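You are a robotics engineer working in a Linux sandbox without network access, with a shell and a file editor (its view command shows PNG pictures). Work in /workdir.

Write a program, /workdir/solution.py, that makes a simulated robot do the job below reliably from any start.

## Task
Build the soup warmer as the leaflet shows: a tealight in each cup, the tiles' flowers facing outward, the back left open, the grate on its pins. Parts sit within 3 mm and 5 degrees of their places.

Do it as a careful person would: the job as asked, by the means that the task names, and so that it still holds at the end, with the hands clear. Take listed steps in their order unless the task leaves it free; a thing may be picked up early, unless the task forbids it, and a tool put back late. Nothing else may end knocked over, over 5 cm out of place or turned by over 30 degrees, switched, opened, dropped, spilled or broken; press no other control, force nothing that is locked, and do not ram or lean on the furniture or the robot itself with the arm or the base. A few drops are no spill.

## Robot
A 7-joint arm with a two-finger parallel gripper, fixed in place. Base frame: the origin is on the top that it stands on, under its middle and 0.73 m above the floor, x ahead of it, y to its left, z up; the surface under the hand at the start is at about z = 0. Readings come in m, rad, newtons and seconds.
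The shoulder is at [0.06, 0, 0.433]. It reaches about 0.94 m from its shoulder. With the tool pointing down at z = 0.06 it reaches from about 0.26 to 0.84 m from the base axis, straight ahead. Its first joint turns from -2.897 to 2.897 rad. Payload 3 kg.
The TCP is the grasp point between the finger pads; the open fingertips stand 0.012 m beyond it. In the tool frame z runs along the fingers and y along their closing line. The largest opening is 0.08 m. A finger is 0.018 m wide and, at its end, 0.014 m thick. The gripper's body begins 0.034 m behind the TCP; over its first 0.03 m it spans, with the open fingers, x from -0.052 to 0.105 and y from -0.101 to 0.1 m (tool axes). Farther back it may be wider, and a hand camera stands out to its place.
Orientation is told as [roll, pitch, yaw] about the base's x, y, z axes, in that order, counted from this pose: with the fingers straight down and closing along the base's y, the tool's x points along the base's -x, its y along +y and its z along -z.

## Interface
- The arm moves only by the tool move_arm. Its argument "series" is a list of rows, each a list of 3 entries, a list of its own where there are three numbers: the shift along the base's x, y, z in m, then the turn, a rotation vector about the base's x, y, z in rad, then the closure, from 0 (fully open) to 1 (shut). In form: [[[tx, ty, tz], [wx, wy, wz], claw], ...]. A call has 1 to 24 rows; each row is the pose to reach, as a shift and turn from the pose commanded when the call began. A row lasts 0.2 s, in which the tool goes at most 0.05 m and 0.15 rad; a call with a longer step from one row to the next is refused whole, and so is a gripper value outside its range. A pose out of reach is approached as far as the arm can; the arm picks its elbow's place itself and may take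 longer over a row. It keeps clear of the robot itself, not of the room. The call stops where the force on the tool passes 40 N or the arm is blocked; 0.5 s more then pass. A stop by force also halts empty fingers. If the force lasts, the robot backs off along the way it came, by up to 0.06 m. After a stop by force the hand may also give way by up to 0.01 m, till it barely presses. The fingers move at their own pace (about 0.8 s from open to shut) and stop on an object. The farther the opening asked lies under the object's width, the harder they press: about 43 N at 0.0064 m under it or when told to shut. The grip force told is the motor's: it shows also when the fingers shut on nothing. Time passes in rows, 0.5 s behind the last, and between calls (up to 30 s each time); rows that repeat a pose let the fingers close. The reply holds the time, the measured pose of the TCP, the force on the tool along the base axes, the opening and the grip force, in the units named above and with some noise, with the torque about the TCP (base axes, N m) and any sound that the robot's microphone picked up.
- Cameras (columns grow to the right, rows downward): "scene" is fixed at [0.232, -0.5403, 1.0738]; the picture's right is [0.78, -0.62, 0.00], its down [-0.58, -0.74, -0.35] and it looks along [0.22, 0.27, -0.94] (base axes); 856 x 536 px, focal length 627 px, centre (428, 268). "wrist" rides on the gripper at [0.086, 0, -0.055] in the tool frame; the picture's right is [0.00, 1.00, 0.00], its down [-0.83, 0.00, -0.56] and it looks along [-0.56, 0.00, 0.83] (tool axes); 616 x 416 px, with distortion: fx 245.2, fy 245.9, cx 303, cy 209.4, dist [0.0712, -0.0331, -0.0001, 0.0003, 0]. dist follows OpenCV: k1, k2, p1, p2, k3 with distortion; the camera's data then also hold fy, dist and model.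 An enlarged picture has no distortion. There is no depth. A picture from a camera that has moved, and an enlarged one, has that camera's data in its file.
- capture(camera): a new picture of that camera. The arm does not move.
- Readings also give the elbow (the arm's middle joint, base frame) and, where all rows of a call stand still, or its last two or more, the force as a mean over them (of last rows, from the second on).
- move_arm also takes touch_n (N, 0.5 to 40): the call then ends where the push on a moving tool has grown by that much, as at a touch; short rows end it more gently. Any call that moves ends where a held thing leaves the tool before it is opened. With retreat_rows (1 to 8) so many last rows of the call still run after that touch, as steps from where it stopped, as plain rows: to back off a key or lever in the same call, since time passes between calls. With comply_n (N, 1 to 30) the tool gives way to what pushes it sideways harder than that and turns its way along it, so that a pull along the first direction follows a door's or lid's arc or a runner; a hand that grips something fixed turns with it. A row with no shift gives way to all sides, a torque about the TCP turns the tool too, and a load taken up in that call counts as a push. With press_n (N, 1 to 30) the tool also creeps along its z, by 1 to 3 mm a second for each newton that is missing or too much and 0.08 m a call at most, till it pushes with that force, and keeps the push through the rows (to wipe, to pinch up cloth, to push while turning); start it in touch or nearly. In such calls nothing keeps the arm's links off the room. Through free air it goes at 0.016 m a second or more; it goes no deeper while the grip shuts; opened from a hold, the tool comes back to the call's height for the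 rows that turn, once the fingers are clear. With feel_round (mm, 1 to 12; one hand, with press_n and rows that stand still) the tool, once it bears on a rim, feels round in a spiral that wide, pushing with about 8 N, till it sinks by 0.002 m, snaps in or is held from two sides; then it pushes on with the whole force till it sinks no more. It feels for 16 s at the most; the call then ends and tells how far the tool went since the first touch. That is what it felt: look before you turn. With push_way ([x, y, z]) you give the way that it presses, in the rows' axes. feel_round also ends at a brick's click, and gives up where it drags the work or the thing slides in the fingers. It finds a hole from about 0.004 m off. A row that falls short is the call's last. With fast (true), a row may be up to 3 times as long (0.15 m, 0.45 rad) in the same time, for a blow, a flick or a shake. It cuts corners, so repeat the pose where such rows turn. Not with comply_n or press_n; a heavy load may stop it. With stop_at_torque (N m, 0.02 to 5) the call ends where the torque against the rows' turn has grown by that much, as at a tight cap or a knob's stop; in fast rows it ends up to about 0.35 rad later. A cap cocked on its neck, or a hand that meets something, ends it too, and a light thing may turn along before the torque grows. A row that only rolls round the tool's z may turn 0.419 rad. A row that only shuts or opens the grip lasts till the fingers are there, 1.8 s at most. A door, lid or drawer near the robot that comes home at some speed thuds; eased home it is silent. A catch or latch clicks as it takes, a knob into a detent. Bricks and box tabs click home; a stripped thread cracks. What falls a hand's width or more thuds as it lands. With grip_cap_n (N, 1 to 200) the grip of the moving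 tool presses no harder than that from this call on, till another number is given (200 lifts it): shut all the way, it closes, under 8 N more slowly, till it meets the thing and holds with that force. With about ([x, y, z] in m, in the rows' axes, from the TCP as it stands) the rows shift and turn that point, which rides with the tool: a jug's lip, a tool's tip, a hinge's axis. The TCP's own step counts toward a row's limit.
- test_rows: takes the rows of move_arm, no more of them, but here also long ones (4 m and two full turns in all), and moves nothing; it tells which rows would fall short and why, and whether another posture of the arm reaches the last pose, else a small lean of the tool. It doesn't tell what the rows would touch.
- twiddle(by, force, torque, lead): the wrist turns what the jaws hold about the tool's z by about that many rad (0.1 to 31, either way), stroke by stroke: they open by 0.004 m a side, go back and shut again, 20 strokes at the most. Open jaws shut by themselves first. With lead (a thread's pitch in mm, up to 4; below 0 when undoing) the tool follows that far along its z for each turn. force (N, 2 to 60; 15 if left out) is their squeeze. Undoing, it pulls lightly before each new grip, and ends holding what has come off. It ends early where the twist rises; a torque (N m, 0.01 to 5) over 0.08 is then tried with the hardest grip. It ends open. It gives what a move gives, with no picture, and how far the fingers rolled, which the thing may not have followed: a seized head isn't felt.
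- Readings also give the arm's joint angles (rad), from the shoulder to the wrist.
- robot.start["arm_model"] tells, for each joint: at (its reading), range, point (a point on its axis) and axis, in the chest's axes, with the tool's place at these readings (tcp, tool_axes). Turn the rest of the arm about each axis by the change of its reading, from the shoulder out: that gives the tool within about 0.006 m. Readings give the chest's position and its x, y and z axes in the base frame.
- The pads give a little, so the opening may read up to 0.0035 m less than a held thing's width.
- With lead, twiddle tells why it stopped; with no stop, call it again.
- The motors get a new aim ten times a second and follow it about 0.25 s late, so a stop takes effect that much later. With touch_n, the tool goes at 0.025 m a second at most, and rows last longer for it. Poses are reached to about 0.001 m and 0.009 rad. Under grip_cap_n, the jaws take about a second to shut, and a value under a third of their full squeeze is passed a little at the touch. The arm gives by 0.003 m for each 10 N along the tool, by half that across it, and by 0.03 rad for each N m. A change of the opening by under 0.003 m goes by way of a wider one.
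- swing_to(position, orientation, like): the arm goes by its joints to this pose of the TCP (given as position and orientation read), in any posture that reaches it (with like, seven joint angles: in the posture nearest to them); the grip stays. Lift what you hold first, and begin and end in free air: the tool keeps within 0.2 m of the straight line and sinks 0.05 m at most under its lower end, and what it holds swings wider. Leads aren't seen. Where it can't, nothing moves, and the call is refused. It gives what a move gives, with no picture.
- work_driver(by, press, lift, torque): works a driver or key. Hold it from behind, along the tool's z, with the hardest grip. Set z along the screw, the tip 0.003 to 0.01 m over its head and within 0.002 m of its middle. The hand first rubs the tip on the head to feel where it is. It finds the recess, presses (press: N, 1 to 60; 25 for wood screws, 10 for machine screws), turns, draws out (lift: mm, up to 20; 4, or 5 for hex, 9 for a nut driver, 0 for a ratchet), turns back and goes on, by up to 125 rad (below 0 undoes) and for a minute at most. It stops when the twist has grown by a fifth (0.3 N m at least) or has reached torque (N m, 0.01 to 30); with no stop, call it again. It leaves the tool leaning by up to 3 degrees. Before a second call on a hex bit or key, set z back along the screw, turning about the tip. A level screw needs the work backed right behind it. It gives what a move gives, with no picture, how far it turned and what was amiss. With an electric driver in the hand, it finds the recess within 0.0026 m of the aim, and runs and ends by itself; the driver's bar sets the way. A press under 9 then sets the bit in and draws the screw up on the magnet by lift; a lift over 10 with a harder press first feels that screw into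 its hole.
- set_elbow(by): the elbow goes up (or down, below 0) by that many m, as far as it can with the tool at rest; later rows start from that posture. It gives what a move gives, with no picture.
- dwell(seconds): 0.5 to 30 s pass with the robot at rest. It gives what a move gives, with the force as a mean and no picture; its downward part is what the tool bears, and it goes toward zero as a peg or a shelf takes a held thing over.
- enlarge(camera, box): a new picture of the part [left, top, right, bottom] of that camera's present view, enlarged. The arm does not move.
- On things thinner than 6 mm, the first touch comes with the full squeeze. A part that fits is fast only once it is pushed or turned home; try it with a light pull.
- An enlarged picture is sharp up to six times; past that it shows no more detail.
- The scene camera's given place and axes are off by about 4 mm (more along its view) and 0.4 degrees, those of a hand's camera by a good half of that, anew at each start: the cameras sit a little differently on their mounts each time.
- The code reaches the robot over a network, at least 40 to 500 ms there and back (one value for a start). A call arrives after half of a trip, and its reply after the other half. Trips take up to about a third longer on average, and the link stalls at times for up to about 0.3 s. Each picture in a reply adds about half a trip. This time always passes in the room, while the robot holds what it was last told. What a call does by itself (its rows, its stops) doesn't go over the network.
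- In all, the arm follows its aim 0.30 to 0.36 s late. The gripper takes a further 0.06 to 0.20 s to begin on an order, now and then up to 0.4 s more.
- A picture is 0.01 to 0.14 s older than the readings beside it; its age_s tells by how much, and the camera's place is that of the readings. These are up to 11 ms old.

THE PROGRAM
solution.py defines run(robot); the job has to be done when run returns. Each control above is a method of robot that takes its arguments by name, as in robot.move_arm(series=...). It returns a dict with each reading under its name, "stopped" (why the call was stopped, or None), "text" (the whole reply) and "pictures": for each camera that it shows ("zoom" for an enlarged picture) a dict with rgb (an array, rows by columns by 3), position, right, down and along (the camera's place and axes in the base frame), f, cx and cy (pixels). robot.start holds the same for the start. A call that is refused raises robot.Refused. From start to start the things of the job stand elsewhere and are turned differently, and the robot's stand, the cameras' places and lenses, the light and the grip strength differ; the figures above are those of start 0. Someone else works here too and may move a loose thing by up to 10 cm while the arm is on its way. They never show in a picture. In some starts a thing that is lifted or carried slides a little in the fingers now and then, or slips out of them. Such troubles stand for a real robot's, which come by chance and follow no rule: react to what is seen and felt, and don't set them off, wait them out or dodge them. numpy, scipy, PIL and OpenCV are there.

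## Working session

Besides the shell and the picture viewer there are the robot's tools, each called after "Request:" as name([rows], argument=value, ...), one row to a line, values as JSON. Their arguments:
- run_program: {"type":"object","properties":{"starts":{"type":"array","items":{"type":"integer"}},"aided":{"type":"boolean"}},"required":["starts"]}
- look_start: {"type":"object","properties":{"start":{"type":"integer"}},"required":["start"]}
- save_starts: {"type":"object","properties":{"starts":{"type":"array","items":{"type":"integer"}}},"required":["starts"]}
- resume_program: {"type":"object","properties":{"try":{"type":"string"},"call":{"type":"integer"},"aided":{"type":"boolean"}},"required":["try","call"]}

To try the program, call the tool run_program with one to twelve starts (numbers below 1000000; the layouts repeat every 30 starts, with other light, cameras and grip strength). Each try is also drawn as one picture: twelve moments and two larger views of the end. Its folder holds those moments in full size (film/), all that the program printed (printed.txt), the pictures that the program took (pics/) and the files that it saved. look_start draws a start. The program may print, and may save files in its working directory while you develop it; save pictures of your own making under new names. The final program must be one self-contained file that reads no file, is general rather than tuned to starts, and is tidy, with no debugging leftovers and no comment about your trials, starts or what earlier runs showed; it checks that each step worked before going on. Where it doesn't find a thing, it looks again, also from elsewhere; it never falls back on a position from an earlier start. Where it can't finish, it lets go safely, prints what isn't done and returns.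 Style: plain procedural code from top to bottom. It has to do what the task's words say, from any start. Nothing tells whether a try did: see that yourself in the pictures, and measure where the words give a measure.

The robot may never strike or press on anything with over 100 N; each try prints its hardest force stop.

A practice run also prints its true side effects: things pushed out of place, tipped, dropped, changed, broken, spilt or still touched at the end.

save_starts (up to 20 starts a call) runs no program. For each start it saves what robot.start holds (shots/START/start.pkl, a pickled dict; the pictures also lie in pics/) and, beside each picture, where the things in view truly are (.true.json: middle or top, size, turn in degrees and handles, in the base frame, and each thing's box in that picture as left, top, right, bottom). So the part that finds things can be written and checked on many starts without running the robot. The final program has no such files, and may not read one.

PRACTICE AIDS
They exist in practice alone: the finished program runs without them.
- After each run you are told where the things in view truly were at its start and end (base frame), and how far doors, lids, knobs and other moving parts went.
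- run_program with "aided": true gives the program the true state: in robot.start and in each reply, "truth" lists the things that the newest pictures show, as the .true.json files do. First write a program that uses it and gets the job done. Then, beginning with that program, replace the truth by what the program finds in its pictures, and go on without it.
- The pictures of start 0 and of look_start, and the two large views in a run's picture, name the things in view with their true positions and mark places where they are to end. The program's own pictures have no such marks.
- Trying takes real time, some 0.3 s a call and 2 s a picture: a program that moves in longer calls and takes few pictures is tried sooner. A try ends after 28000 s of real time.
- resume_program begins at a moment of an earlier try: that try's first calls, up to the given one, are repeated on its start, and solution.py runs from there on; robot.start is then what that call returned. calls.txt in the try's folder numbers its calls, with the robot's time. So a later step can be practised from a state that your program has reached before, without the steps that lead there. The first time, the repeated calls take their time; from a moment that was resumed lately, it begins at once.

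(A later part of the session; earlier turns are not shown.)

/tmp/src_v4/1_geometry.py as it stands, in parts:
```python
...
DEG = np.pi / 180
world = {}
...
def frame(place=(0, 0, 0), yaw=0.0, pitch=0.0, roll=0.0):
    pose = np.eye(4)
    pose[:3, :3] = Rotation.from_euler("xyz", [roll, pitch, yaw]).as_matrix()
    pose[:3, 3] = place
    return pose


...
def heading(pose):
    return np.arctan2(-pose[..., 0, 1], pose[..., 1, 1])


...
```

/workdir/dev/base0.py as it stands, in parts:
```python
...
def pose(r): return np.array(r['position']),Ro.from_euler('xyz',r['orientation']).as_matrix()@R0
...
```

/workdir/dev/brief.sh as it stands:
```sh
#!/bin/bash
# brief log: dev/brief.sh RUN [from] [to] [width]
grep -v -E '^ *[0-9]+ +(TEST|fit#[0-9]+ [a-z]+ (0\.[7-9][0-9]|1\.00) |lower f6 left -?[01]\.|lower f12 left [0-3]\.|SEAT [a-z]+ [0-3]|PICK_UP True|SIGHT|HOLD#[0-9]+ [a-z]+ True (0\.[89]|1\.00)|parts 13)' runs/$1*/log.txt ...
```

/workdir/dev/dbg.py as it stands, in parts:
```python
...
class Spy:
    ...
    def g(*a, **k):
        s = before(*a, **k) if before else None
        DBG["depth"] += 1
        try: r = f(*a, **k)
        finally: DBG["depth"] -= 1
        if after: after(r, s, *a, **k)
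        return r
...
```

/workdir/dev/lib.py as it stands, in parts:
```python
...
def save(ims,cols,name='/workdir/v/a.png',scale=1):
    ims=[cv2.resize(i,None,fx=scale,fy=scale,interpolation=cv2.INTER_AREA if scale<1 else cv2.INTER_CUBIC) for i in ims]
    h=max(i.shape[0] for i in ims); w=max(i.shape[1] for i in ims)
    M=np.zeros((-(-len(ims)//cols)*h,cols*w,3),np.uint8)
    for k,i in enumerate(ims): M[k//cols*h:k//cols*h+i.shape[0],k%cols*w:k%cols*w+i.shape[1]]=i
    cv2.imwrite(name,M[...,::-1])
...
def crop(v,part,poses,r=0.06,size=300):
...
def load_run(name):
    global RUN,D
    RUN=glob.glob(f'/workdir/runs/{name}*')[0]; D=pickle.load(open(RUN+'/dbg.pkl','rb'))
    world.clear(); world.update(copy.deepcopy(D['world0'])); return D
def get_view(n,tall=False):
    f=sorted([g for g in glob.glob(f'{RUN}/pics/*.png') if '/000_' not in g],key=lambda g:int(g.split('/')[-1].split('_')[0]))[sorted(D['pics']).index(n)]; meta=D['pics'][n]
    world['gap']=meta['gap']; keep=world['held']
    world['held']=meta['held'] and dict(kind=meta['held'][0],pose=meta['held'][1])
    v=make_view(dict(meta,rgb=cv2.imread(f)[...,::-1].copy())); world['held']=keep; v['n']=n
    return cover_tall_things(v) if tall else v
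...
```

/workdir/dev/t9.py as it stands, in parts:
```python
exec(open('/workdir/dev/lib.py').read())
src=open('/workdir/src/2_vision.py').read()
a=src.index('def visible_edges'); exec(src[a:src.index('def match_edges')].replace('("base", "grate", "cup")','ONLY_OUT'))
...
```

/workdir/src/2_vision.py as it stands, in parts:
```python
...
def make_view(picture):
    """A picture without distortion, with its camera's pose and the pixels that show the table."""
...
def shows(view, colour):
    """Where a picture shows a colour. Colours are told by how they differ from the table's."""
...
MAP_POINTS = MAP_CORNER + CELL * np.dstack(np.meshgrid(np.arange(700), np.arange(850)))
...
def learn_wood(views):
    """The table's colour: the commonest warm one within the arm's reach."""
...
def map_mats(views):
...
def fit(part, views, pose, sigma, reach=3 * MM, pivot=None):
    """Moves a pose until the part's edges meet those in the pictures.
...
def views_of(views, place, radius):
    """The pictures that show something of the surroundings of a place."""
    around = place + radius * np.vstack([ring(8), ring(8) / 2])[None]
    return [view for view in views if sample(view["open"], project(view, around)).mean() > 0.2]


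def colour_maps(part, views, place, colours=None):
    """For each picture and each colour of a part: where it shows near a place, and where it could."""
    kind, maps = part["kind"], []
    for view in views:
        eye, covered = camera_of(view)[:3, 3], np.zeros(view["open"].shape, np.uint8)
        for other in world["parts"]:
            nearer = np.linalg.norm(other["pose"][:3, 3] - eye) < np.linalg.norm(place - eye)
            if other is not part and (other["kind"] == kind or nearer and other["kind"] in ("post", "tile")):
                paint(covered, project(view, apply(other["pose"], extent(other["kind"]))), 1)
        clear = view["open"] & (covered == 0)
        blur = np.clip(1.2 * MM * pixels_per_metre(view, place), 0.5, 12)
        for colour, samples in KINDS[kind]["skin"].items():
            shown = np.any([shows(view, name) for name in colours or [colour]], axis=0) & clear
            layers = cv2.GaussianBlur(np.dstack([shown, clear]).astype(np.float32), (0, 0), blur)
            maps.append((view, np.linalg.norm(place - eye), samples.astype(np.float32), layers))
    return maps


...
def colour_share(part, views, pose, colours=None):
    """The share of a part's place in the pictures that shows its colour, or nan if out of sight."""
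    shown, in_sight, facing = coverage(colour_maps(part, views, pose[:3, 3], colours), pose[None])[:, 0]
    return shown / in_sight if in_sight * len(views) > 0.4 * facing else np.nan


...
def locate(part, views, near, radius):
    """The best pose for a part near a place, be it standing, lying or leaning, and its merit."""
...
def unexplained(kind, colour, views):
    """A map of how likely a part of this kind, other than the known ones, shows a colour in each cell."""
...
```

```bash
cd /workdir && cat dev/tfind.py | head -40; diff <(cat src/*.py) <(head -n $(cat src/*.py | wc -l) solution.py) && echo "solution.py matches src"
```

```text
# redo the discovery on the survey pictures of recorded runs
exec(open('/workdir/dev/lib.py').read())
def err(p,T):
    ts=[t for t in T if p['kind'] in t['name']]
    t=min(ts,key=lambda t:np.linalg.norm(t['centre']-p['pose'][:3,3]))
    per=360 if p['kind']=='base' else 360/KINDS[p['kind']]['alike']
    if p['kind']=='tile' or t['tilt']>45: per=180
    e=(p['pose'][:3,3]-t['centre'])*1000; ey=0 if per==15 else (heading(p['pose'])/DEG-t['yaw']+per/2)%per-per/2
    return e,ey,tilt(p['pose'])/DEG-t['tilt']
if __name__=='__main__':
  for run in sys.argv[1:]:
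    load_run(run); recalibrate(); world['parts']=[]; world['chance']=np.random.default_rng(0); t0=time.time()
    ns=sorted(D['pics'])[:7]; views=[get_view(n,tall=True) for n in ns]
    T=list({(t['name'],*np.round(np.array(t['centre'])*30)):t for n in ns for t in D['tr'][n] or []}.values())
    discover('base',views); o=''
    for k in LOOSE:
        d=discover(k,views)
        if missing(k): o+=' MISS %s %d %s'%(k,missing(k),np.round(np.array(d)*1000).astype(int).tolist())
    for p in world['parts']:
        e,ey,et=err(p,T)
        if np.linalg.norm(e)>3 or abs(ey)>2.5 or abs(et)>5: o+=' %s(%.0f %.0f %.0f y%.0f t%.0f)'%(p['kind'],*e,ey,et)
    print(run,len(world['parts']),'%.0fs'%(time.time()-t0),o)
solution.py matches src
```

```bash
cd /workdir && python3 dev/tfind.py 013_start77 013_start70 2>&1 | tail -5; cat > /tmp/a.py <<'EOF'
exec(open('/workdir/dev/lib.py').read())
load_run('015_start77')
ns=sorted(D['pics'])[:7]; print(ns, len(glob.glob(RUN+'/pics/*.png')), sorted(os.listdir(RUN+'/pics'))[:6])
import builtins
def gv(n):
    fs=sorted([g for g in glob.glob(f'{RUN}/pics/*.png') if '/000_' not in g],key=lambda g:int(g.split('/')[-1].split('_')[0]))
    fs=fs[len(fs)-len(D['pics']):]
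    meta=D['pics'][n]; world['gap']=meta['gap']
    return make_view(dict(meta,rgb=cv2.imread(fs[sorted(D['pics']).index(n)])[...,::-1].copy()))
V=[gv(n) for n in ns]
world['tall']=np.zeros_like(world['tall']); world['parts']=[]; learn_wood(V); map_mats(V)
L=unexplained('base','slate',V); near=MAP_POINTS[np.unravel_index(L.argmax(),L.shape)]; print(L.max(),near)
p=dict(kind='base',slot=None); pose,m=locate(p,V,near,.0825); print(pose[:3,3],heading(pose)/DEG,m)
T=frame((.38,.3,.011)); print(fit(p,V,T,[.003,.003,1e-5,1e-4,1e-4,.05])[1],colour_share(p,V,T))
save([crop(v,p,[pose,T],.14,400) for v in views_of(V,T[:3,3],.05)][:3],3)
EOF
python3 /tmp/a.py
```

```text
013_start77 13 12s  post(0 -1 2 y90 t-0) cup(2 -1 3 y0 t-14)
013_start70 13 10s  post(1 1 -0 y90 t0) cup(1 -1 -3 y0 t0)
[3, 5, 7, 9, 11, 13, 15] 22 ['315_wrist.json', '315_wrist.png', '319_wrist.json', '319_wrist.png', '321_wrist.json', '321_wrist.png']
0.5322478 [0.4 0.3]
[0.4 0.3 0. ] 0.10478039492337883 1.0391229893389617
0.44201520912547526 0.4143861192935168
```

View /workdir/v/a.png

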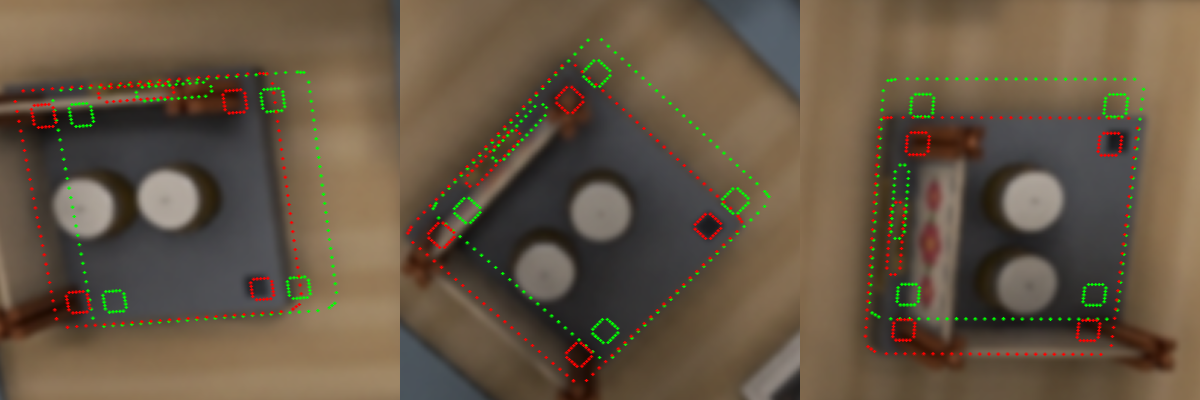

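```bash
cd /workdir && python3 - <<'EOF'
s=open('src/2_vision.py').read()
s=s.replace('''        clear = view["open"] & (covered == 0)
''','''        clear = view["open"] & (covered == 0)
        if kind == "base":
            clear &= shows(view, "slate") | ~shows(view, "foreign")
''')
open('src/2_vision.py','w').write(s)
EOF
python3 /tmp/a.py | tail -3; python3 dev/tfind.py 013_start84 013_start79 012_start38 2>&1 | tail -5; dev/build.sh
```

```text
0.5322478 [0.4 0.3]
[0.4 0.3 0. ] 0.914680668844322 1.3987155090390107
0.44201520912547526 0.8860304865210693
013_start84 13 13s  post(-0 0 -1 y89 t0) post(-5 5 -10 y-0 t0) cup(1 1 -3 y0 t-14) cup(-0 1 -4 y0 t0)
013_start79 13 12s  post(1 0 -0 y-90 t-0) post(1 1 -1 y-3 t0)
012_start38 13 11s  post(2 1 -0 y-30 t0) cup(2 -2 -1 y0 t0)
1725 solution.py
```

Request:
run_program(starts=[100,107,76,60,64,78,66,74], aided=true)

```text
start 100: the program ran to its end; ended at 1360 s after 407 calls; force stops 2, the hardest at 40 N; side effects: none; picture: runs/016_start100/film.png
truly, at the start (base frame, m): warmer base middle [0.339, -0.172, 0.011], turned -47.0 degrees; candle cup middle [0.604, -0.298, 0.017], turned -179.0 degrees; tealight middle [0.547, -0.219, 0.016], turned 130.0 degrees; candle cup middle [0.515, -0.417, 0.009], turned -76.0 degrees; tealight middle [0.7, -0.279, 0.016], turned -10.0 degrees; grooved post middle [0.601, -0.429, 0.037], turned -101.0 degrees; grooved post middle [0.781, -0.111, 0.037], turned 163.0 degrees; grooved post middle [0.31, 0.021, 0.045], turned 146.0 degrees; grooved post middle [0.266, -0.091, 0.01], turned 144.0 degrees; flowered tile middle [0.723, -0.232, 0.033], turned -46.0 degrees; flowered tile middle [0.756, -0.199, 0.033], turned -46.0 degrees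; flowered tile middle [0.789, -0.167, 0.033], turned -46.0 degrees; pot grate middle [0.335, 0.176, 0.021], turned -43.0 degrees; leaflet middle [0.531, 0.277, 0.133], turned -45.0 degrees; parts board middle [0.297, 0.15, 0.011], turned -43.0 degrees
truly, at the end (base frame, m): warmer base middle [0.339, -0.172, 0.011], turned -47.0 degrees; tealight middle [0.358, -0.193, 0.035], turned 126.0 degrees; candle cup middle [0.358, -0.193, 0.026], turned -68.0 degrees; tealight middle [0.321, -0.151, 0.035], turned 66.0 degrees; grooved post middle [0.601, -0.429, 0.037], turned -101.0 degrees; grooved post middle [0.781, -0.111, 0.037], turned 163.0 degrees; grooved post middle [0.31, 0.021, 0.045], turned 146.0 degrees; grooved post middle [0.277, -0.296, 0.01], turned 143.0 degrees; flowered tile middle [0.723, -0.232, 0.033], turned -46.0 degrees; flowered tile middle [0.756, -0.199, 0.033], turned -46.0 degrees; flowered tile middle [0.789, -0.167, 0.033], turned -46.0 degrees; pot grate middle [0.335, 0.176, 0.021], turned -43.0 degrees
Not done: 4 of 4 posts are not in place.
Not done: 3 of 3 tiles are not in place.
Not done: 1 of 1 grates are not in place.

start 107: the program ran to its end; ended at 617 s after 281 calls; force stops 0; side effects: none; picture: runs/016_start107/film.png
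truly, at the start (base frame, m): warmer base middle [0.38, 0.3, 0.011], turned 0.0 degrees; candle cup middle [0.539, 0.088, 0.009], turned -120.0 degrees; tealight middle [0.444, 0.161, 0.008], turned 83.0 degrees; candle cup middle [0.646, 0.16, 0.014], turned 119.0 degrees; tealight middle [0.682, 0.283, 0.016], turned -23.0 degrees; grooved post middle [0.816, 0.152, 0.037], turned -178.0 degrees; grooved post middle [0.688, 0.481, 0.037], turned 133.0 degrees; grooved post middle [0.171, 0.12, 0.01], turned 167.0 degrees; grooved post middle [0.268, 0.146, 0.037], turned 69.0 degrees; flowered tile middle [0.655, 0.351, 0.033], turned 0.0 degrees; flowered tile middle [0.655, 0.397, 0.033], turned 0.0 degrees; flowered tile middle [0.655, 0.443, 0.033], turned 0.0 degrees; pot grate middle [0.085, 0.355, 0.021], turned -2.0 degrees
truly, at the end (base frame, m): warmer base middle [0.38, 0.3, 0.011], turned 0.0 degrees; candle cup middle [0.407, 0.3, 0.026], turned -88.0 degrees; tealight middle [0.351, 0.301, 0.035], turned 103.0 degrees; candle cup middle [0.352, 0.301, 0.026], turned 144.0 degrees; tealight middle [0.408, 0.3, 0.035], turned 53.0 degrees; grooved post middle [0.445, 0.235, 0.048], turned 180.0 degrees; grooved post middle [0.315, 0.365, 0.048], turned 180.0 degrees; grooved post middle [0.445, 0.365, 0.048], turned 90.0 degrees; grooved post middle [0.315, 0.235, 0.048], turned 90.0 degrees; flowered tile middle [0.446, 0.301, 0.047], turned 90.0 degrees; flowered tile middle [0.315, 0.301, 0.047], turned -90.0 degrees; flowered tile middle [0.38, 0.236, 0.047], turned 0.0 degrees; pot grate middle [0.381, 0.3, 0.081], turned 0.0 degrees; leaflet middle [0.18, 0.572, 0.133], turned 0.0 degrees; parts board middle [0.655, 0.314, 0.011], turned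 0.0 degrees; parts board middle [0.074, 0.311, 0.011], turned -2.0 degrees

start 76: the program ran to its end; ended at 543 s after 236 calls; force stops 0; side effects: none; picture: runs/016_start76/film.png
truly, at the start (base frame, m): warmer base middle [0.516, -0.162, 0.011], turned -45.0 degrees; candle cup middle [0.579, -0.382, 0.017], turned -49.0 degrees; tealight middle [0.647, -0.3, 0.016], turned -45.0 degrees; candle cup middle [0.503, -0.473, 0.009], turned -99.0 degrees; tealight middle [0.768, -0.459, 0.016], turned 31.0 degrees; grooved post middle [0.492, -0.31, 0.037], turned 39.0 degrees; grooved post middle [0.673, -0.516, 0.037], turned 125.0 degrees; grooved post middle [0.349, -0.195, 0.037], turned 16.0 degrees; grooved post middle [0.443, -0.289, 0.037], turned -73.0 degrees; flowered tile middle [0.747, -0.321, 0.033], turned -45.0 degrees; flowered tile middle [0.779, -0.288, 0.033], turned -45.0 degrees; flowered tile middle [0.812, -0.256, 0.033], turned -45.0 degrees; pot grate middle [0.374, 0.063, 0.021], turned -46.0 degrees; parts board middle [0.335, 0.039, 0.011], turned -46.0 degrees; parts board middle [0.721, -0.346, 0.011], turned -45.0 degrees
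truly, at the end (base frame, m): warmer base middle [0.516, -0.162, 0.011], turned -45.0 degrees; candle cup middle [0.497, -0.142, 0.026], turned -28.0 degrees; tealight middle [0.536, -0.183, 0.035], turned -42.0 degrees; candle cup middle [0.536, -0.183, 0.026], turned -78.0 degrees; tealight middle [0.497, -0.142, 0.035], turned -44.0 degrees; grooved post middle [0.516, -0.254, 0.048], turned 45.0 degrees; grooved post middle [0.424, -0.162, 0.048], turned -134.0 degrees; grooved post middle [0.608, -0.162, 0.048], turned 46.0 degrees; grooved post middle [0.516, -0.071, 0.048], turned -45.0 degrees; flowered tile middle [0.471, -0.208, 0.047], turned -45.0 degrees; flowered tile middle [0.562, -0.209, 0.047], turned 45.0 degrees; flowered tile middle [0.471, -0.116, 0.047], turned -135.0 degrees; pot grate middle [0.516, -0.163, 0.081], turned -45.0 degrees; parts board middle [0.335, 0.039, 0.011], turned -46.0 degrees; leaflet middle [0.567, 0.171, 0.133], turned -45.0 degrees; parts board middle [0.721, -0.346, 0.011], turned -45.0 degrees

start 60: the program ran to its end; ended at 568 s after 241 calls; force stops 0; side effects: none; picture: runs/016_start60/film.png
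truly, at the start (base frame, m): warmer base middle [0.477, -0.13, 0.011], turned -45.0 degrees; candle cup middle [0.602, -0.354, 0.017], turned -176.0 degrees; tealight middle [0.612, -0.265, 0.016], turned -45.0 degrees; candle cup middle [0.633, -0.51, 0.009], turned 130.0 degrees; tealight middle [0.708, -0.355, 0.016], turned 165.0 degrees; grooved post middle [0.469, -0.279, 0.01], turned -172.0 degrees; grooved post middle [0.559, -0.451, 0.037], turned -88.0 degrees; grooved post middle [0.228, -0.088, 0.037], turned 88.0 degrees; grooved post middle [0.29, -0.13, 0.037], turned -95.0 degrees; flowered tile middle [0.711, -0.285, 0.033], turned -45.0 degrees; flowered tile middle [0.744, -0.253, 0.033], turned -45.0 degrees; flowered tile middle [0.776, -0.22, 0.033], turned -45.0 degrees; pot grate middle [0.336, 0.103, 0.021], turned -45.0 degrees
truly, at the end (base frame, m): warmer base middle [0.477, -0.13, 0.011], turned -45.0 degrees; candle cup middle [0.497, -0.149, 0.026], turned -166.0 degrees; tealight middle [0.497, -0.149, 0.035], turned -41.0 degrees; candle cup middle [0.457, -0.111, 0.026], turned -123.0 degrees; tealight middle [0.457, -0.111, 0.035], turned -176.0 degrees; grooved post middle [0.569, -0.129, 0.048], turned 134.0 degrees; grooved post middle [0.476, -0.038, 0.048], turned -45.0 degrees; grooved post middle [0.385, -0.131, 0.048], turned 45.0 degrees; grooved post middle [0.477, -0.222, 0.048], turned -134.0 degrees; flowered tile middle [0.431, -0.177, 0.047], turned -45.0 degrees; flowered tile middle [0.523, -0.175, 0.047], turned 45.0 degrees; flowered tile middle [0.431, -0.085, 0.047], turned -135.0 degrees; pot grate middle [0.477, -0.131, 0.081], turned -45.0 degrees; parts board middle [0.298, 0.078, 0.011], turned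 -45.0 degrees; parts board middle [0.684, -0.313, 0.011], turned -45.0 degrees; leaflet middle [0.518, 0.222, 0.133], turned -45.0 degrees

start 64: the program ran to its end; ended at 542 s after 231 calls; force stops 0; side effects: none; picture: runs/016_start64/film.png
truly, at the start (base frame, m): warmer base middle [0.481, -0.056, 0.011], turned -45.0 degrees; candle cup middle [0.574, -0.274, 0.017], turned -67.0 degrees; tealight middle [0.439, -0.184, 0.008], turned -57.0 degrees; candle cup middle [0.428, -0.353, 0.009], turned 22.0 degrees; tealight middle [0.676, -0.237, 0.016], turned -152.0 degrees; grooved post middle [0.75, -0.422, 0.037], turned 20.0 degrees; grooved post middle [0.571, -0.38, 0.01], turned -145.0 degrees; grooved post middle [0.345, -0.008, 0.045], turned -116.0 degrees; flowered tile middle [0.711, -0.215, 0.033], turned -45.0 degrees; flowered tile middle [0.744, -0.182, 0.033], turned -45.0 degrees; flowered tile middle [0.776, -0.15, 0.033], turned -45.0 degrees; pot grate middle [0.343, 0.165, 0.021], turned -43.0 degrees; parts board middle [0.686, -0.24, 0.011], turned -45.0 degrees; parts board middle [0.305, 0.139, 0.011], turned -43.0 degrees; leaflet middle [0.531, 0.277, 0.133], turned -45.0 degrees
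truly, at the end (base frame, m): warmer base middle [0.481, -0.056, 0.011], turned -45.0 degrees; candle cup middle [0.5, -0.076, 0.026], turned -64.0 degrees; tealight middle [0.5, -0.076, 0.035], turned -34.0 degrees; candle cup middle [0.461, -0.036, 0.026], turned 60.0 degrees; tealight middle [0.46, -0.036, 0.035], turned -99.0 degrees; grooved post middle [0.573, -0.056, 0.048], turned -45.0 degrees; grooved post middle [0.48, -0.148, 0.048], turned 136.0 degrees; grooved post middle [0.389, -0.057, 0.048], turned -135.0 degrees; grooved post middle [0.481, 0.035, 0.048], turned 135.0 degrees; flowered tile middle [0.526, -0.102, 0.047], turned 45.0 degrees; flowered tile middle [0.435, -0.102, 0.047], turned -45.0 degrees; flowered tile middle [0.435, -0.01, 0.047], turned -135.0 degrees; pot grate middle [0.481, -0.056, 0.081], turned -45.0 degrees; parts board middle [0.305, 0.139, 0.011], turned -43.0 degrees; leaflet middle [0.531, 0.277, 0.133], turned -45.0 degrees; parts board middle [0.686, -0.24, 0.011], turned -45.0 degrees

start 78: the program ran to its end; ended at 578 s after 268 calls; force stops 1, the hardest at 40 N; side effects: none; picture: runs/016_start78/film.png
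truly, at the start (base frame, m): warmer base middle [0.481, -0.057, 0.011], turned -45.0 degrees; candle cup middle [0.428, -0.222, 0.009], turned -75.0 degrees; tealight middle [0.612, -0.194, 0.016], turned -45.0 degrees; candle cup middle [0.573, -0.381, 0.009], turned 11.0 degrees; tealight middle [0.636, -0.331, 0.016], turned -13.0 degrees; grooved post middle [0.627, -0.453, 0.037], turned 110.0 degrees; grooved post middle [0.74, -0.442, 0.037], turned 79.0 degrees; grooved post middle [0.344, -0.024, 0.01], turned -90.0 degrees; grooved post middle [0.315, -0.099, 0.037], turned -119.0 degrees; flowered tile middle [0.711, -0.215, 0.033], turned -45.0 degrees; flowered tile middle [0.744, -0.182, 0.033], turned -45.0 degrees; flowered tile middle [0.776, -0.15, 0.033], turned -45.0 degrees; pot grate middle [0.314, 0.193, 0.021], turned -42.0 degrees; parts board middle [0.686, -0.24, 0.011], turned -45.0 degrees; leaflet middle [0.547, 0.268, 0.133], turned -45.0 degrees; parts board middle [0.276, 0.167, 0.011], turned -42.0 degrees
truly, at the end (base frame, m): warmer base middle [0.481, -0.057, 0.011], turned -45.0 degrees; candle cup middle [0.461, -0.037, 0.026], turned -49.0 degrees; tealight middle [0.461, -0.036, 0.035], turned -42.0 degrees; candle cup middle [0.501, -0.076, 0.026], turned 41.0 degrees; tealight middle [0.5, -0.076, 0.035], turned 10.0 degrees; grooved post middle [0.573, -0.057, 0.048], turned 135.0 degrees; grooved post middle [0.481, 0.036, 0.048], turned 135.0 degrees; grooved post middle [0.481, -0.148, 0.048], turned 134.0 degrees; grooved post middle [0.389, -0.057, 0.048], turned -135.0 degrees; flowered tile middle [0.527, -0.103, 0.047], turned 45.0 degrees; flowered tile middle [0.436, -0.103, 0.047], turned -45.0 degrees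; flowered tile middle [0.436, -0.011, 0.047], turned -135.0 degrees; pot grate middle [0.482, -0.056, 0.081], turned -45.0 degrees; leaflet middle [0.547, 0.268, 0.133], turned -45.0 degrees; parts board middle [0.686, -0.24, 0.011], turned -45.0 degrees; parts board middle [0.276, 0.167, 0.011], turned -42.0 degrees

start 66: the program ran to its end; ended at 587 s after 236 calls; force stops 0; side effects: none; picture: runs/016_start66/film.png
truly, at the start (base frame, m): warmer base middle [0.552, -0.127, 0.011], turned -45.0 degrees; candle cup middle [0.551, -0.33, 0.013], turned 111.0 degrees; tealight middle [0.682, -0.265, 0.016], turned -45.0 degrees; candle cup middle [0.599, -0.394, 0.009], turned -93.0 degrees; tealight middle [0.706, -0.342, 0.016], turned -24.0 degrees; grooved post middle [0.581, -0.27, 0.037], turned -77.0 degrees; grooved post middle [0.752, -0.047, 0.037], turned -124.0 degrees; grooved post middle [0.373, -0.145, 0.037], turned -42.0 degrees; grooved post middle [0.426, -0.101, 0.037], turned -52.0 degrees; flowered tile middle [0.782, -0.286, 0.033], turned -45.0 degrees; flowered tile middle [0.815, -0.253, 0.033], turned -45.0 degrees; flowered tile middle [0.847, -0.221, 0.033], turned -45.0 degrees; pot grate middle [0.376, 0.129, 0.021], turned -45.0 degrees; leaflet middle [0.602, 0.206, 0.133], turned -45.0 degrees; parts board middle [0.337, 0.104, 0.011], turned -45.0 degrees
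truly, at the end (base frame, m): warmer base middle [0.552, -0.127, 0.011], turned -45.0 degrees; candle cup middle [0.532, -0.107, 0.026], turned -177.0 degrees; tealight middle [0.571, -0.147, 0.035], turned -38.0 degrees; candle cup middle [0.571, -0.147, 0.026], turned -69.0 degrees; tealight middle [0.533, -0.107, 0.035], turned 8.0 degrees; grooved post middle [0.552, -0.035, 0.048], turned -45.0 degrees; grooved post middle [0.46, -0.127, 0.048], turned 134.0 degrees; grooved post middle [0.552, -0.219, 0.048], turned -46.0 degrees; grooved post middle [0.644, -0.127, 0.048], turned -45.0 degrees; flowered tile middle [0.506, -0.173, 0.047], turned -45.0 degrees; flowered tile middle [0.598, -0.174, 0.047], turned 45.0 degrees; flowered tile middle [0.507, -0.081, 0.047], turned -135.0 degrees; pot grate middle [0.552, -0.127, 0.081], turned -45.0 degrees; leaflet middle [0.602, 0.206, 0.133], turned -45.0 degrees; parts board middle [0.756, -0.311, 0.011], turned -45.0 degrees; parts board middle [0.337, 0.104, 0.011], turned -45.0 degrees

start 74: the program ran to its end; ended at 446 s after 224 calls; force stops 0; side effects: none; picture: runs/016_start74/film.png
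truly, at the start (base frame, m): warmer base middle [0.414, -0.166, 0.011], turned 131.0 degrees; candle cup middle [0.635, -0.365, 0.017], turned 130.0 degrees; tealight middle [0.633, -0.27, 0.016], turned -32.0 degrees; candle cup middle [0.701, -0.447, 0.017], turned -46.0 degrees; tealight middle [0.755, -0.339, 0.016], turned -146.0 degrees; grooved post middle [0.881, -0.172, 0.037], turned -120.0 degrees; grooved post middle [0.784, -0.046, 0.037], turned -49.0 degrees; grooved post middle [0.349, 0.011, 0.045], turned -176.0 degrees; grooved post middle [0.318, -0.024, 0.045], turned -48.0 degrees; flowered tile middle [0.735, -0.267, 0.033], turned -32.0 degrees; flowered tile middle [0.759, -0.228, 0.033], turned -32.0 degrees; flowered tile middle [0.783, -0.189, 0.033], turned -32.0 degrees; pot grate middle [0.371, 0.139, 0.021], turned -45.0 degrees; parts board middle [0.716, -0.298, 0.011], turned -32.0 degrees
truly, at the end (base frame, m): warmer base middle [0.414, -0.166, 0.011], turned 131.0 degrees; candle cup middle [0.396, -0.145, 0.026], turned 143.0 degrees; tealight middle [0.432, -0.187, 0.035], turned -41.0 degrees; candle cup middle [0.432, -0.188, 0.026], turned -15.0 degrees; tealight middle [0.396, -0.145, 0.035], turned -147.0 degrees; grooved post middle [0.42, -0.074, 0.048], turned 130.0 degrees; grooved post middle [0.506, -0.172, 0.048], turned -49.0 degrees; grooved post middle [0.408, -0.258, 0.048], turned 131.0 degrees; grooved post middle [0.322, -0.16, 0.048], turned -48.0 degrees; flowered tile middle [0.456, -0.216, 0.047], turned 41.0 degrees; flowered tile middle [0.464, -0.124, 0.047], turned 131.0 degrees; flowered tile middle [0.371, -0.117, 0.047], turned -139.0 degrees; pot grate middle [0.414, -0.167, 0.081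], turned -49.0 degrees; parts board middle [0.333, 0.114, 0.011], turned -45.0 degrees; parts board middle [0.716, -0.297, 0.011], turned -32.0 degrees
```

```bash
cd /workdir; cp -r src /tmp/src_v5; ls runs/016_start100; dev/brief.sh 016_start100 60 500 190 | grep -v -E "LOOK_AROUND|fit#|touch_n': 3|lower f3|LOSE|DISCOVER" | head -34
```

```text
calls.txt
dbg.pkl
film
film.png
log.txt
pics
printed.txt
solution.py
 61 CHOOSE tealight cost 0.1 part (547.5 -218.6 15.0 y3.8 t0.1) hand (548.1 -218.9 26.9 y153.8 t6.0) -> (358.6 -192.2 50.4 y148.2 t6.0) 
 77 MOVE {'touch_n': 12} z51.8 F [0.0, 0.7, 1.1] gap 0.0367 stopped in row 9: touch
 77 lower f12 left 9.2 off [0.47 0.05] 0.4
 78 MOVE {'press_n': 12, 'feel_round': 3, 'push_way': [0, 0, -1]} z48.0 F [0.3, 0.8, 0.9] gap 0.0367 mean force: [-1.16, -0.01, 6.93] / the tool went since the first touch: [-0.0019, -0.002,
 80 CHOOSE tealight cost 0.6 part (700.6 -279.3 14.7 y-2.2 t0.0) hand (700.2 -280.7 27.3 y72.8 t12.0) -> (320.7 -151.3 51.1 y148.1 t12.0) 
 95 MOVE {'touch_n': 12} z48.7 F [-2.4, 0.5, 7.3] gap 0.0363 
 97 CHOOSE post cost 15.2 part (266.4 -90.4 9.2 y-126.1 t90.0) hand (263.8 -88.2 33.9 y-40.0 t24.0) -> (214.3 -137.7 33.9 y-40.0 t24.0) SLIDE
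105 MOVE {'press_n': 5, 'push_way': [0, 0, -1]} z34.0 F [0.8, 1.3, 4.5] gap 0.0001 mean force: [0.91, 0.3, 4.17]
111 CHOOSE post cost 15.8 part (228.7 -126.7 9.6 y-128.6 t90.0) hand (229.2 -127.3 34.6 y-50.0 t40.0) -> (229.2 -82.3 34.6 y-50.0 t40.0) SLIDE
117 CHOOSE post cost 13.9 part (229.5 -126.4 10.8 y-128.2 t90.0) hand (229.1 -125.2 35.8 y-70.0 t32.0) -> (211.4 -142.8 35.8 y-70.0 t32.0) SLIDE
125 MOVE {'press_n': 5, 'push_way': [0, 0, -1]} z34.9 F [1.4, 1.1, 4.4] gap 0.0004 mean force: [1.17, 1.79, 4.67]
130 CHOOSE post cost 15.1 part (212.3 -141.8 9.5 y-128.9 t90.1) hand (211.4 -140.8 34.5 y-50.0 t32.0) -> (224.0 -144.2 34.5 y-50.0 t32.0) SLIDE
137 MOVE {'press_n': 5, 'push_way': [0, 0, -1]} z35.0 F [-0.4, -0.7, 3.3] gap 0.0001 mean force: [-1.68, -0.21, 4.5]
143 CHOOSE post cost 17.8 part (225.0 -144.7 9.8 y-129.0 t90.0) hand (224.3 -143.6 34.8 y-60.0 t32.0) -> (215.2 -134.4 34.8 y-60.0 t32.0) SLIDE
151 MOVE {'press_n': 5, 'push_way': [0, 0, -1]} z34.9 F [2.4, -1.1, 7.8] gap 0.0 mean force: [1.94, -0.78, 6.1]
158 CHOOSE post cost 19.1 part (218.3 -138.4 9.5 y-128.4 t90.0) hand (217.7 -137.3 34.5 y-60.0 t32.0) -> (211.2 -126.0 34.5 y-60.0 t32.0) SLIDE
166 MOVE {'press_n': 5, 'push_way': [0, 0, -1]} z35.2 F [1.4, -1.9, 3.5] gap 0.0001 mean force: [1.1, -1.4, 4.41]
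172 CHOOSE post cost 20.2 part (211.6 -127.3 9.9 y-128.2 t90.1) hand (210.4 -126.8 34.9 y-20.0 t32.0) -> (198.8 -170.3 34.9 y-20.0 t32.0) SLIDE
179 MOVE {'press_n': 5, 'push_way': [0, 0, -1]} z35.0 F [0.6, 0.9, 4.5] gap 0.0 mean force: [0.74, 1.45, 4.18]
183 MOVE {} z163.3 F [0.4, 0.0, 0.1] gap 0.0 stops so far: 1 / stopped: the arm was blocked (arm near the robot's body)
183 POSTURE [ 0.22 0.29 -1.12 2.83 -1.44 -0.11 -1.97] [ 0.6 0.43 -1.76 2.85 -2.1 -0.53 -1.32]
184 MOVE {} z187.7 F [-0.5, -0.4, -0.1] gap 0.0 out of reach, approached as far as the arm can: row 15 (row 15: joint 4 at its end (1 is at the shoulder); short by 0.023 m and 0.07 rad) / st
184 TRAVEL failed (220.9 -191.4 221.0 y134.4 t5.0) (249.4 -211.6 187.7 y140.3 t8.8)
184 LOOK_FROM failed
184 CHOOSE post cost 20.7 part (201.3 -165.2 10.0 y-127.9 t90.0) hand (200.7 -164.1 35.0 y-60.0 t32.0) -> (200.7 -139.1 35.0 y-60.0 t32.0) SLIDE
185 MOVE {} z188.8 F [-0.2, 0.0, 0.0] gap 0.0301 out of reach, approached as far as the arm can: row 2 (row 2: joint 4 at its end (1 is at the shoulder); short by 0.01 m and 0.0 rad) / stops
192 MOVE {'press_n': 5, 'push_way': [0, 0, -1]} z35.0 F [0.0, -1.6, 4.1] gap 0.0 mean force: [-0.28, -1.31, 4.01] / stops so far: 1
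199 CHOOSE post cost 21.9 part (201.3 -145.2 9.9 y-128.5 t90.0) hand (200.8 -144.1 34.8 y-70.0 t32.0) -> (210.0 -134.9 34.8 y-70.0 t32.0) SLIDE
207 MOVE {'press_n': 5, 'push_way': [0, 0, -1]} z34.9 F [-0.8, -0.1, 7.6] gap 0.0 mean force: [-1.01, -1.0, 6.23] / stops so far: 1
214 CHOOSE post cost 23.1 part (209.4 -137.2 9.6 y-128.6 t90.0) hand (208.1 -137.0 34.6 y-10.0 t32.0) -> (185.6 -176.0 34.6 y-10.0 t32.0) SLIDE
222 MOVE {'press_n': 5, 'push_way': [0, 0, -1]} z35.0 F [0.5, 1.8, 4.4] gap 0.0 mean force: [0.79, 1.77, 4.8] / stops so far: 1
228 MOVE {} z279.0 F [-0.3, -0.2, 0.2] gap 0.0 out of reach, approached as far as the arm can: row 2 (row 2: the arm would meet the robot's body; short by 0.037 m and 0.0 rad) / stops so far
228 TRAVEL failed (206.5 -199.2 221.0 y130.6 t5.0) (230.5 -230.9 279.0 y130.5 t5.1)
228 LOOK_FROM failed
```

```bash
cd /workdir && grep -B3 -A3 "passed its" runs/016_start78/log.txt | cut -c1-260 | head -12
```

```text
 42  lower f6 left 0.2 off [0.36 0.06] 0.2
 43  HOLD#29 cup True 1.00 [-0.15  0.02  0.07] [-0.07 -0.04 -0.  ] E(0.5 0.7 0.3 y0 t0)
 44  lower f12 left 1.4 off [0.01 0.21] 0.2
 45 MOVE {} z34.7 F [0.5, 0.5, -0.2] T [0.0, 0.0, -0.02] gap 0.055 stops so far: 1, the hardest at 40 N / stopped in row 1: the force on the tool passed its limit at 40 N (the readings are from after the stop)
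 46   fit#30 cup 1.00 [0.24 -0.07 -0.45 | 0.1 0.0 0.0] E(0.4 0.7 0.0 y0 t0)
 46 SEAT cup 0
 46 CHOOSE cup cost 0.2 part (575.2 -381.8 7.7 y0.5 t0.2) hand (575.2 -381.8 17.2 y-104.5 t0.2) -> (500.7 -76.0 36.0 y-75.1 t0.0)  t98 [-0.09  0.67 -0.    2.54 -0.02 -0.06 -0.59]
```

```bash
cd /workdir && for n in 111 130 158 172; do python3 dev/t12.py 016_start100 $n | grep -v "^0.0[0-9]* [0-9.]* [0-9]* 0$" | sed 's/np.float64//g; s/array//g' | cut -c1-170; done 2>&1 | head -70
```

```text
(229 -127 10 y-129 t90) 1
0.073 2 120 3
  yaw 141 tilt 0 crowd 0.1 strain inf cost inf col 0.158 [-0.6  0.9 -0.   2.9  0.  -0.6 -3.1] [ True]
  yaw 141 tilt 6 crowd 0.8 strain inf cost inf col 0.141 [-0.6  0.9 -0.   3.   0.  -0.6 -3.1] [ True]
  yaw 141 tilt 6 crowd 0.1 strain 9.2 cost 9.3 col 0.164 [-0.7  0.8  0.   2.9  0.  -0.5 -3.1] [ True]
plan_building []
plan_stopovers [((22.1), ([0., 0.])), ((21.5), ([0., 0.])), ((22.1), ([0., 0.]))]
plan_slides [((16.0), ([ 0., 45.])), ((16.3), ([-17.7,  17.7])), ((15.9), ([-21.7, -12.5])), ((16.3), ([-21.7,  12.5])), ((15.9), ([-17.7, -17.7])), ((16.1), ([ -6.5, -11
(212 -142 9 y-129 t90) 2
0.073 2 120 3
  yaw 141 tilt 12 crowd 0.8 strain 8.1 cost 9.0 col 0.166 [-0.7  0.7 -0.   2.9 -0.  -0.3 -3.2] [ True]
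  yaw 141 tilt 19 crowd 0.8 strain 7.7 cost 8.7 col 0.174 [-0.7  0.7 -0.   2.9 -0.  -0.1 -3.2] [ True]
  yaw -39 tilt 33 crowd 2.8 strain 0.1 cost 3.5 col 0.149 [-0.7  0.7 -0.   2.7 -0.   0.3 -0. ] [False]
plan_building []
plan_stopovers [((22.5), ([0., 0.])), ((21.8), ([0., 0.])), ((21.0), ([0., 0.]))]
plan_slides [((15.0), ([12.6, -3.4])), ((16.8), ([-3.4, 12.6])), ((16.8), ([ 0., 13.])), ((16.8), ([ -6.5, -11.3])), ((16.8), ([-12.5, -21.7])), ((16.9), ([ -3.4, -12.6])
(218 -138 10 y-128 t90) 4
0.073 2 120 5
  yaw 142 tilt 0 crowd 2.8 strain inf cost inf col 0.157 [-0.7  0.9  0.   2.9  0.  -0.6 -3.2] [ True]
  yaw 142 tilt 6 crowd 0.8 strain 9.2 cost 10.0 col 0.162 [-0.7  0.8 -0.   2.9 -0.  -0.5 -3.2] [ True]
  yaw 142 tilt 12 crowd 0.1 strain 8.1 cost 8.3 col 0.169 [-0.7  0.7 -0.   2.9 -0.  -0.3 -3.2] [ True]
  yaw 142 tilt 19 crowd 0.8 strain 7.7 cost 8.6 col 0.176 [-0.7  0.7 -0.   2.9 -0.  -0.1 -3.2] [ True]
  yaw -38 tilt 33 crowd 2.8 strain 0.1 cost 3.5 col 0.152 [-0.7  0.7 -0.   2.7 -0.   0.3 -0. ] [False]
plan_building []
plan_stopovers [((33.2), ([0., 0.])), ((30.7), ([0., 0.])), ((31.5), ([0., 0.]))]
plan_slides [((19.3), ([-6.5, 11.3])), ((19.3), ([-9.2,  9.2])), ((19.3), ([-11.3,   6.5])), ((19.3), ([-17.7, -17.7])), ((19.4), ([-11.3,  -6.5])), ((19.4), ([-9.2, -9.2
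(212 -127 10 y-128 t90) 5
0.073 2 120 2
  yaw 142 tilt 12 crowd 0.8 strain 8.4 cost 9.2 col 0.157 [-0.7  0.7 -0.   2.9 -0.  -0.3 -3.2] [ True]
  yaw -38 tilt 33 crowd 2.8 strain 0.2 cost 3.6 col 0.140 [-0.7  0.7 -0.   2.7 -0.   0.3 -0. ] [False]
plan_building []
plan_stopovers [((33.7), ([0., 0.])), ((35.4), ([0., 0.])), ((38.0), ([0., 0.]))]
plan_slides [((20.5), ([-3.4, 12.6])), ((19.9), ([ -3.4, -12.6])), ((20.0), ([ -0., -13.])), ((19.9), ([ -6.5, -24.1])), ((20.0), ([  6.5, -11.3])), ((20.0), ([  3.4, -12
```

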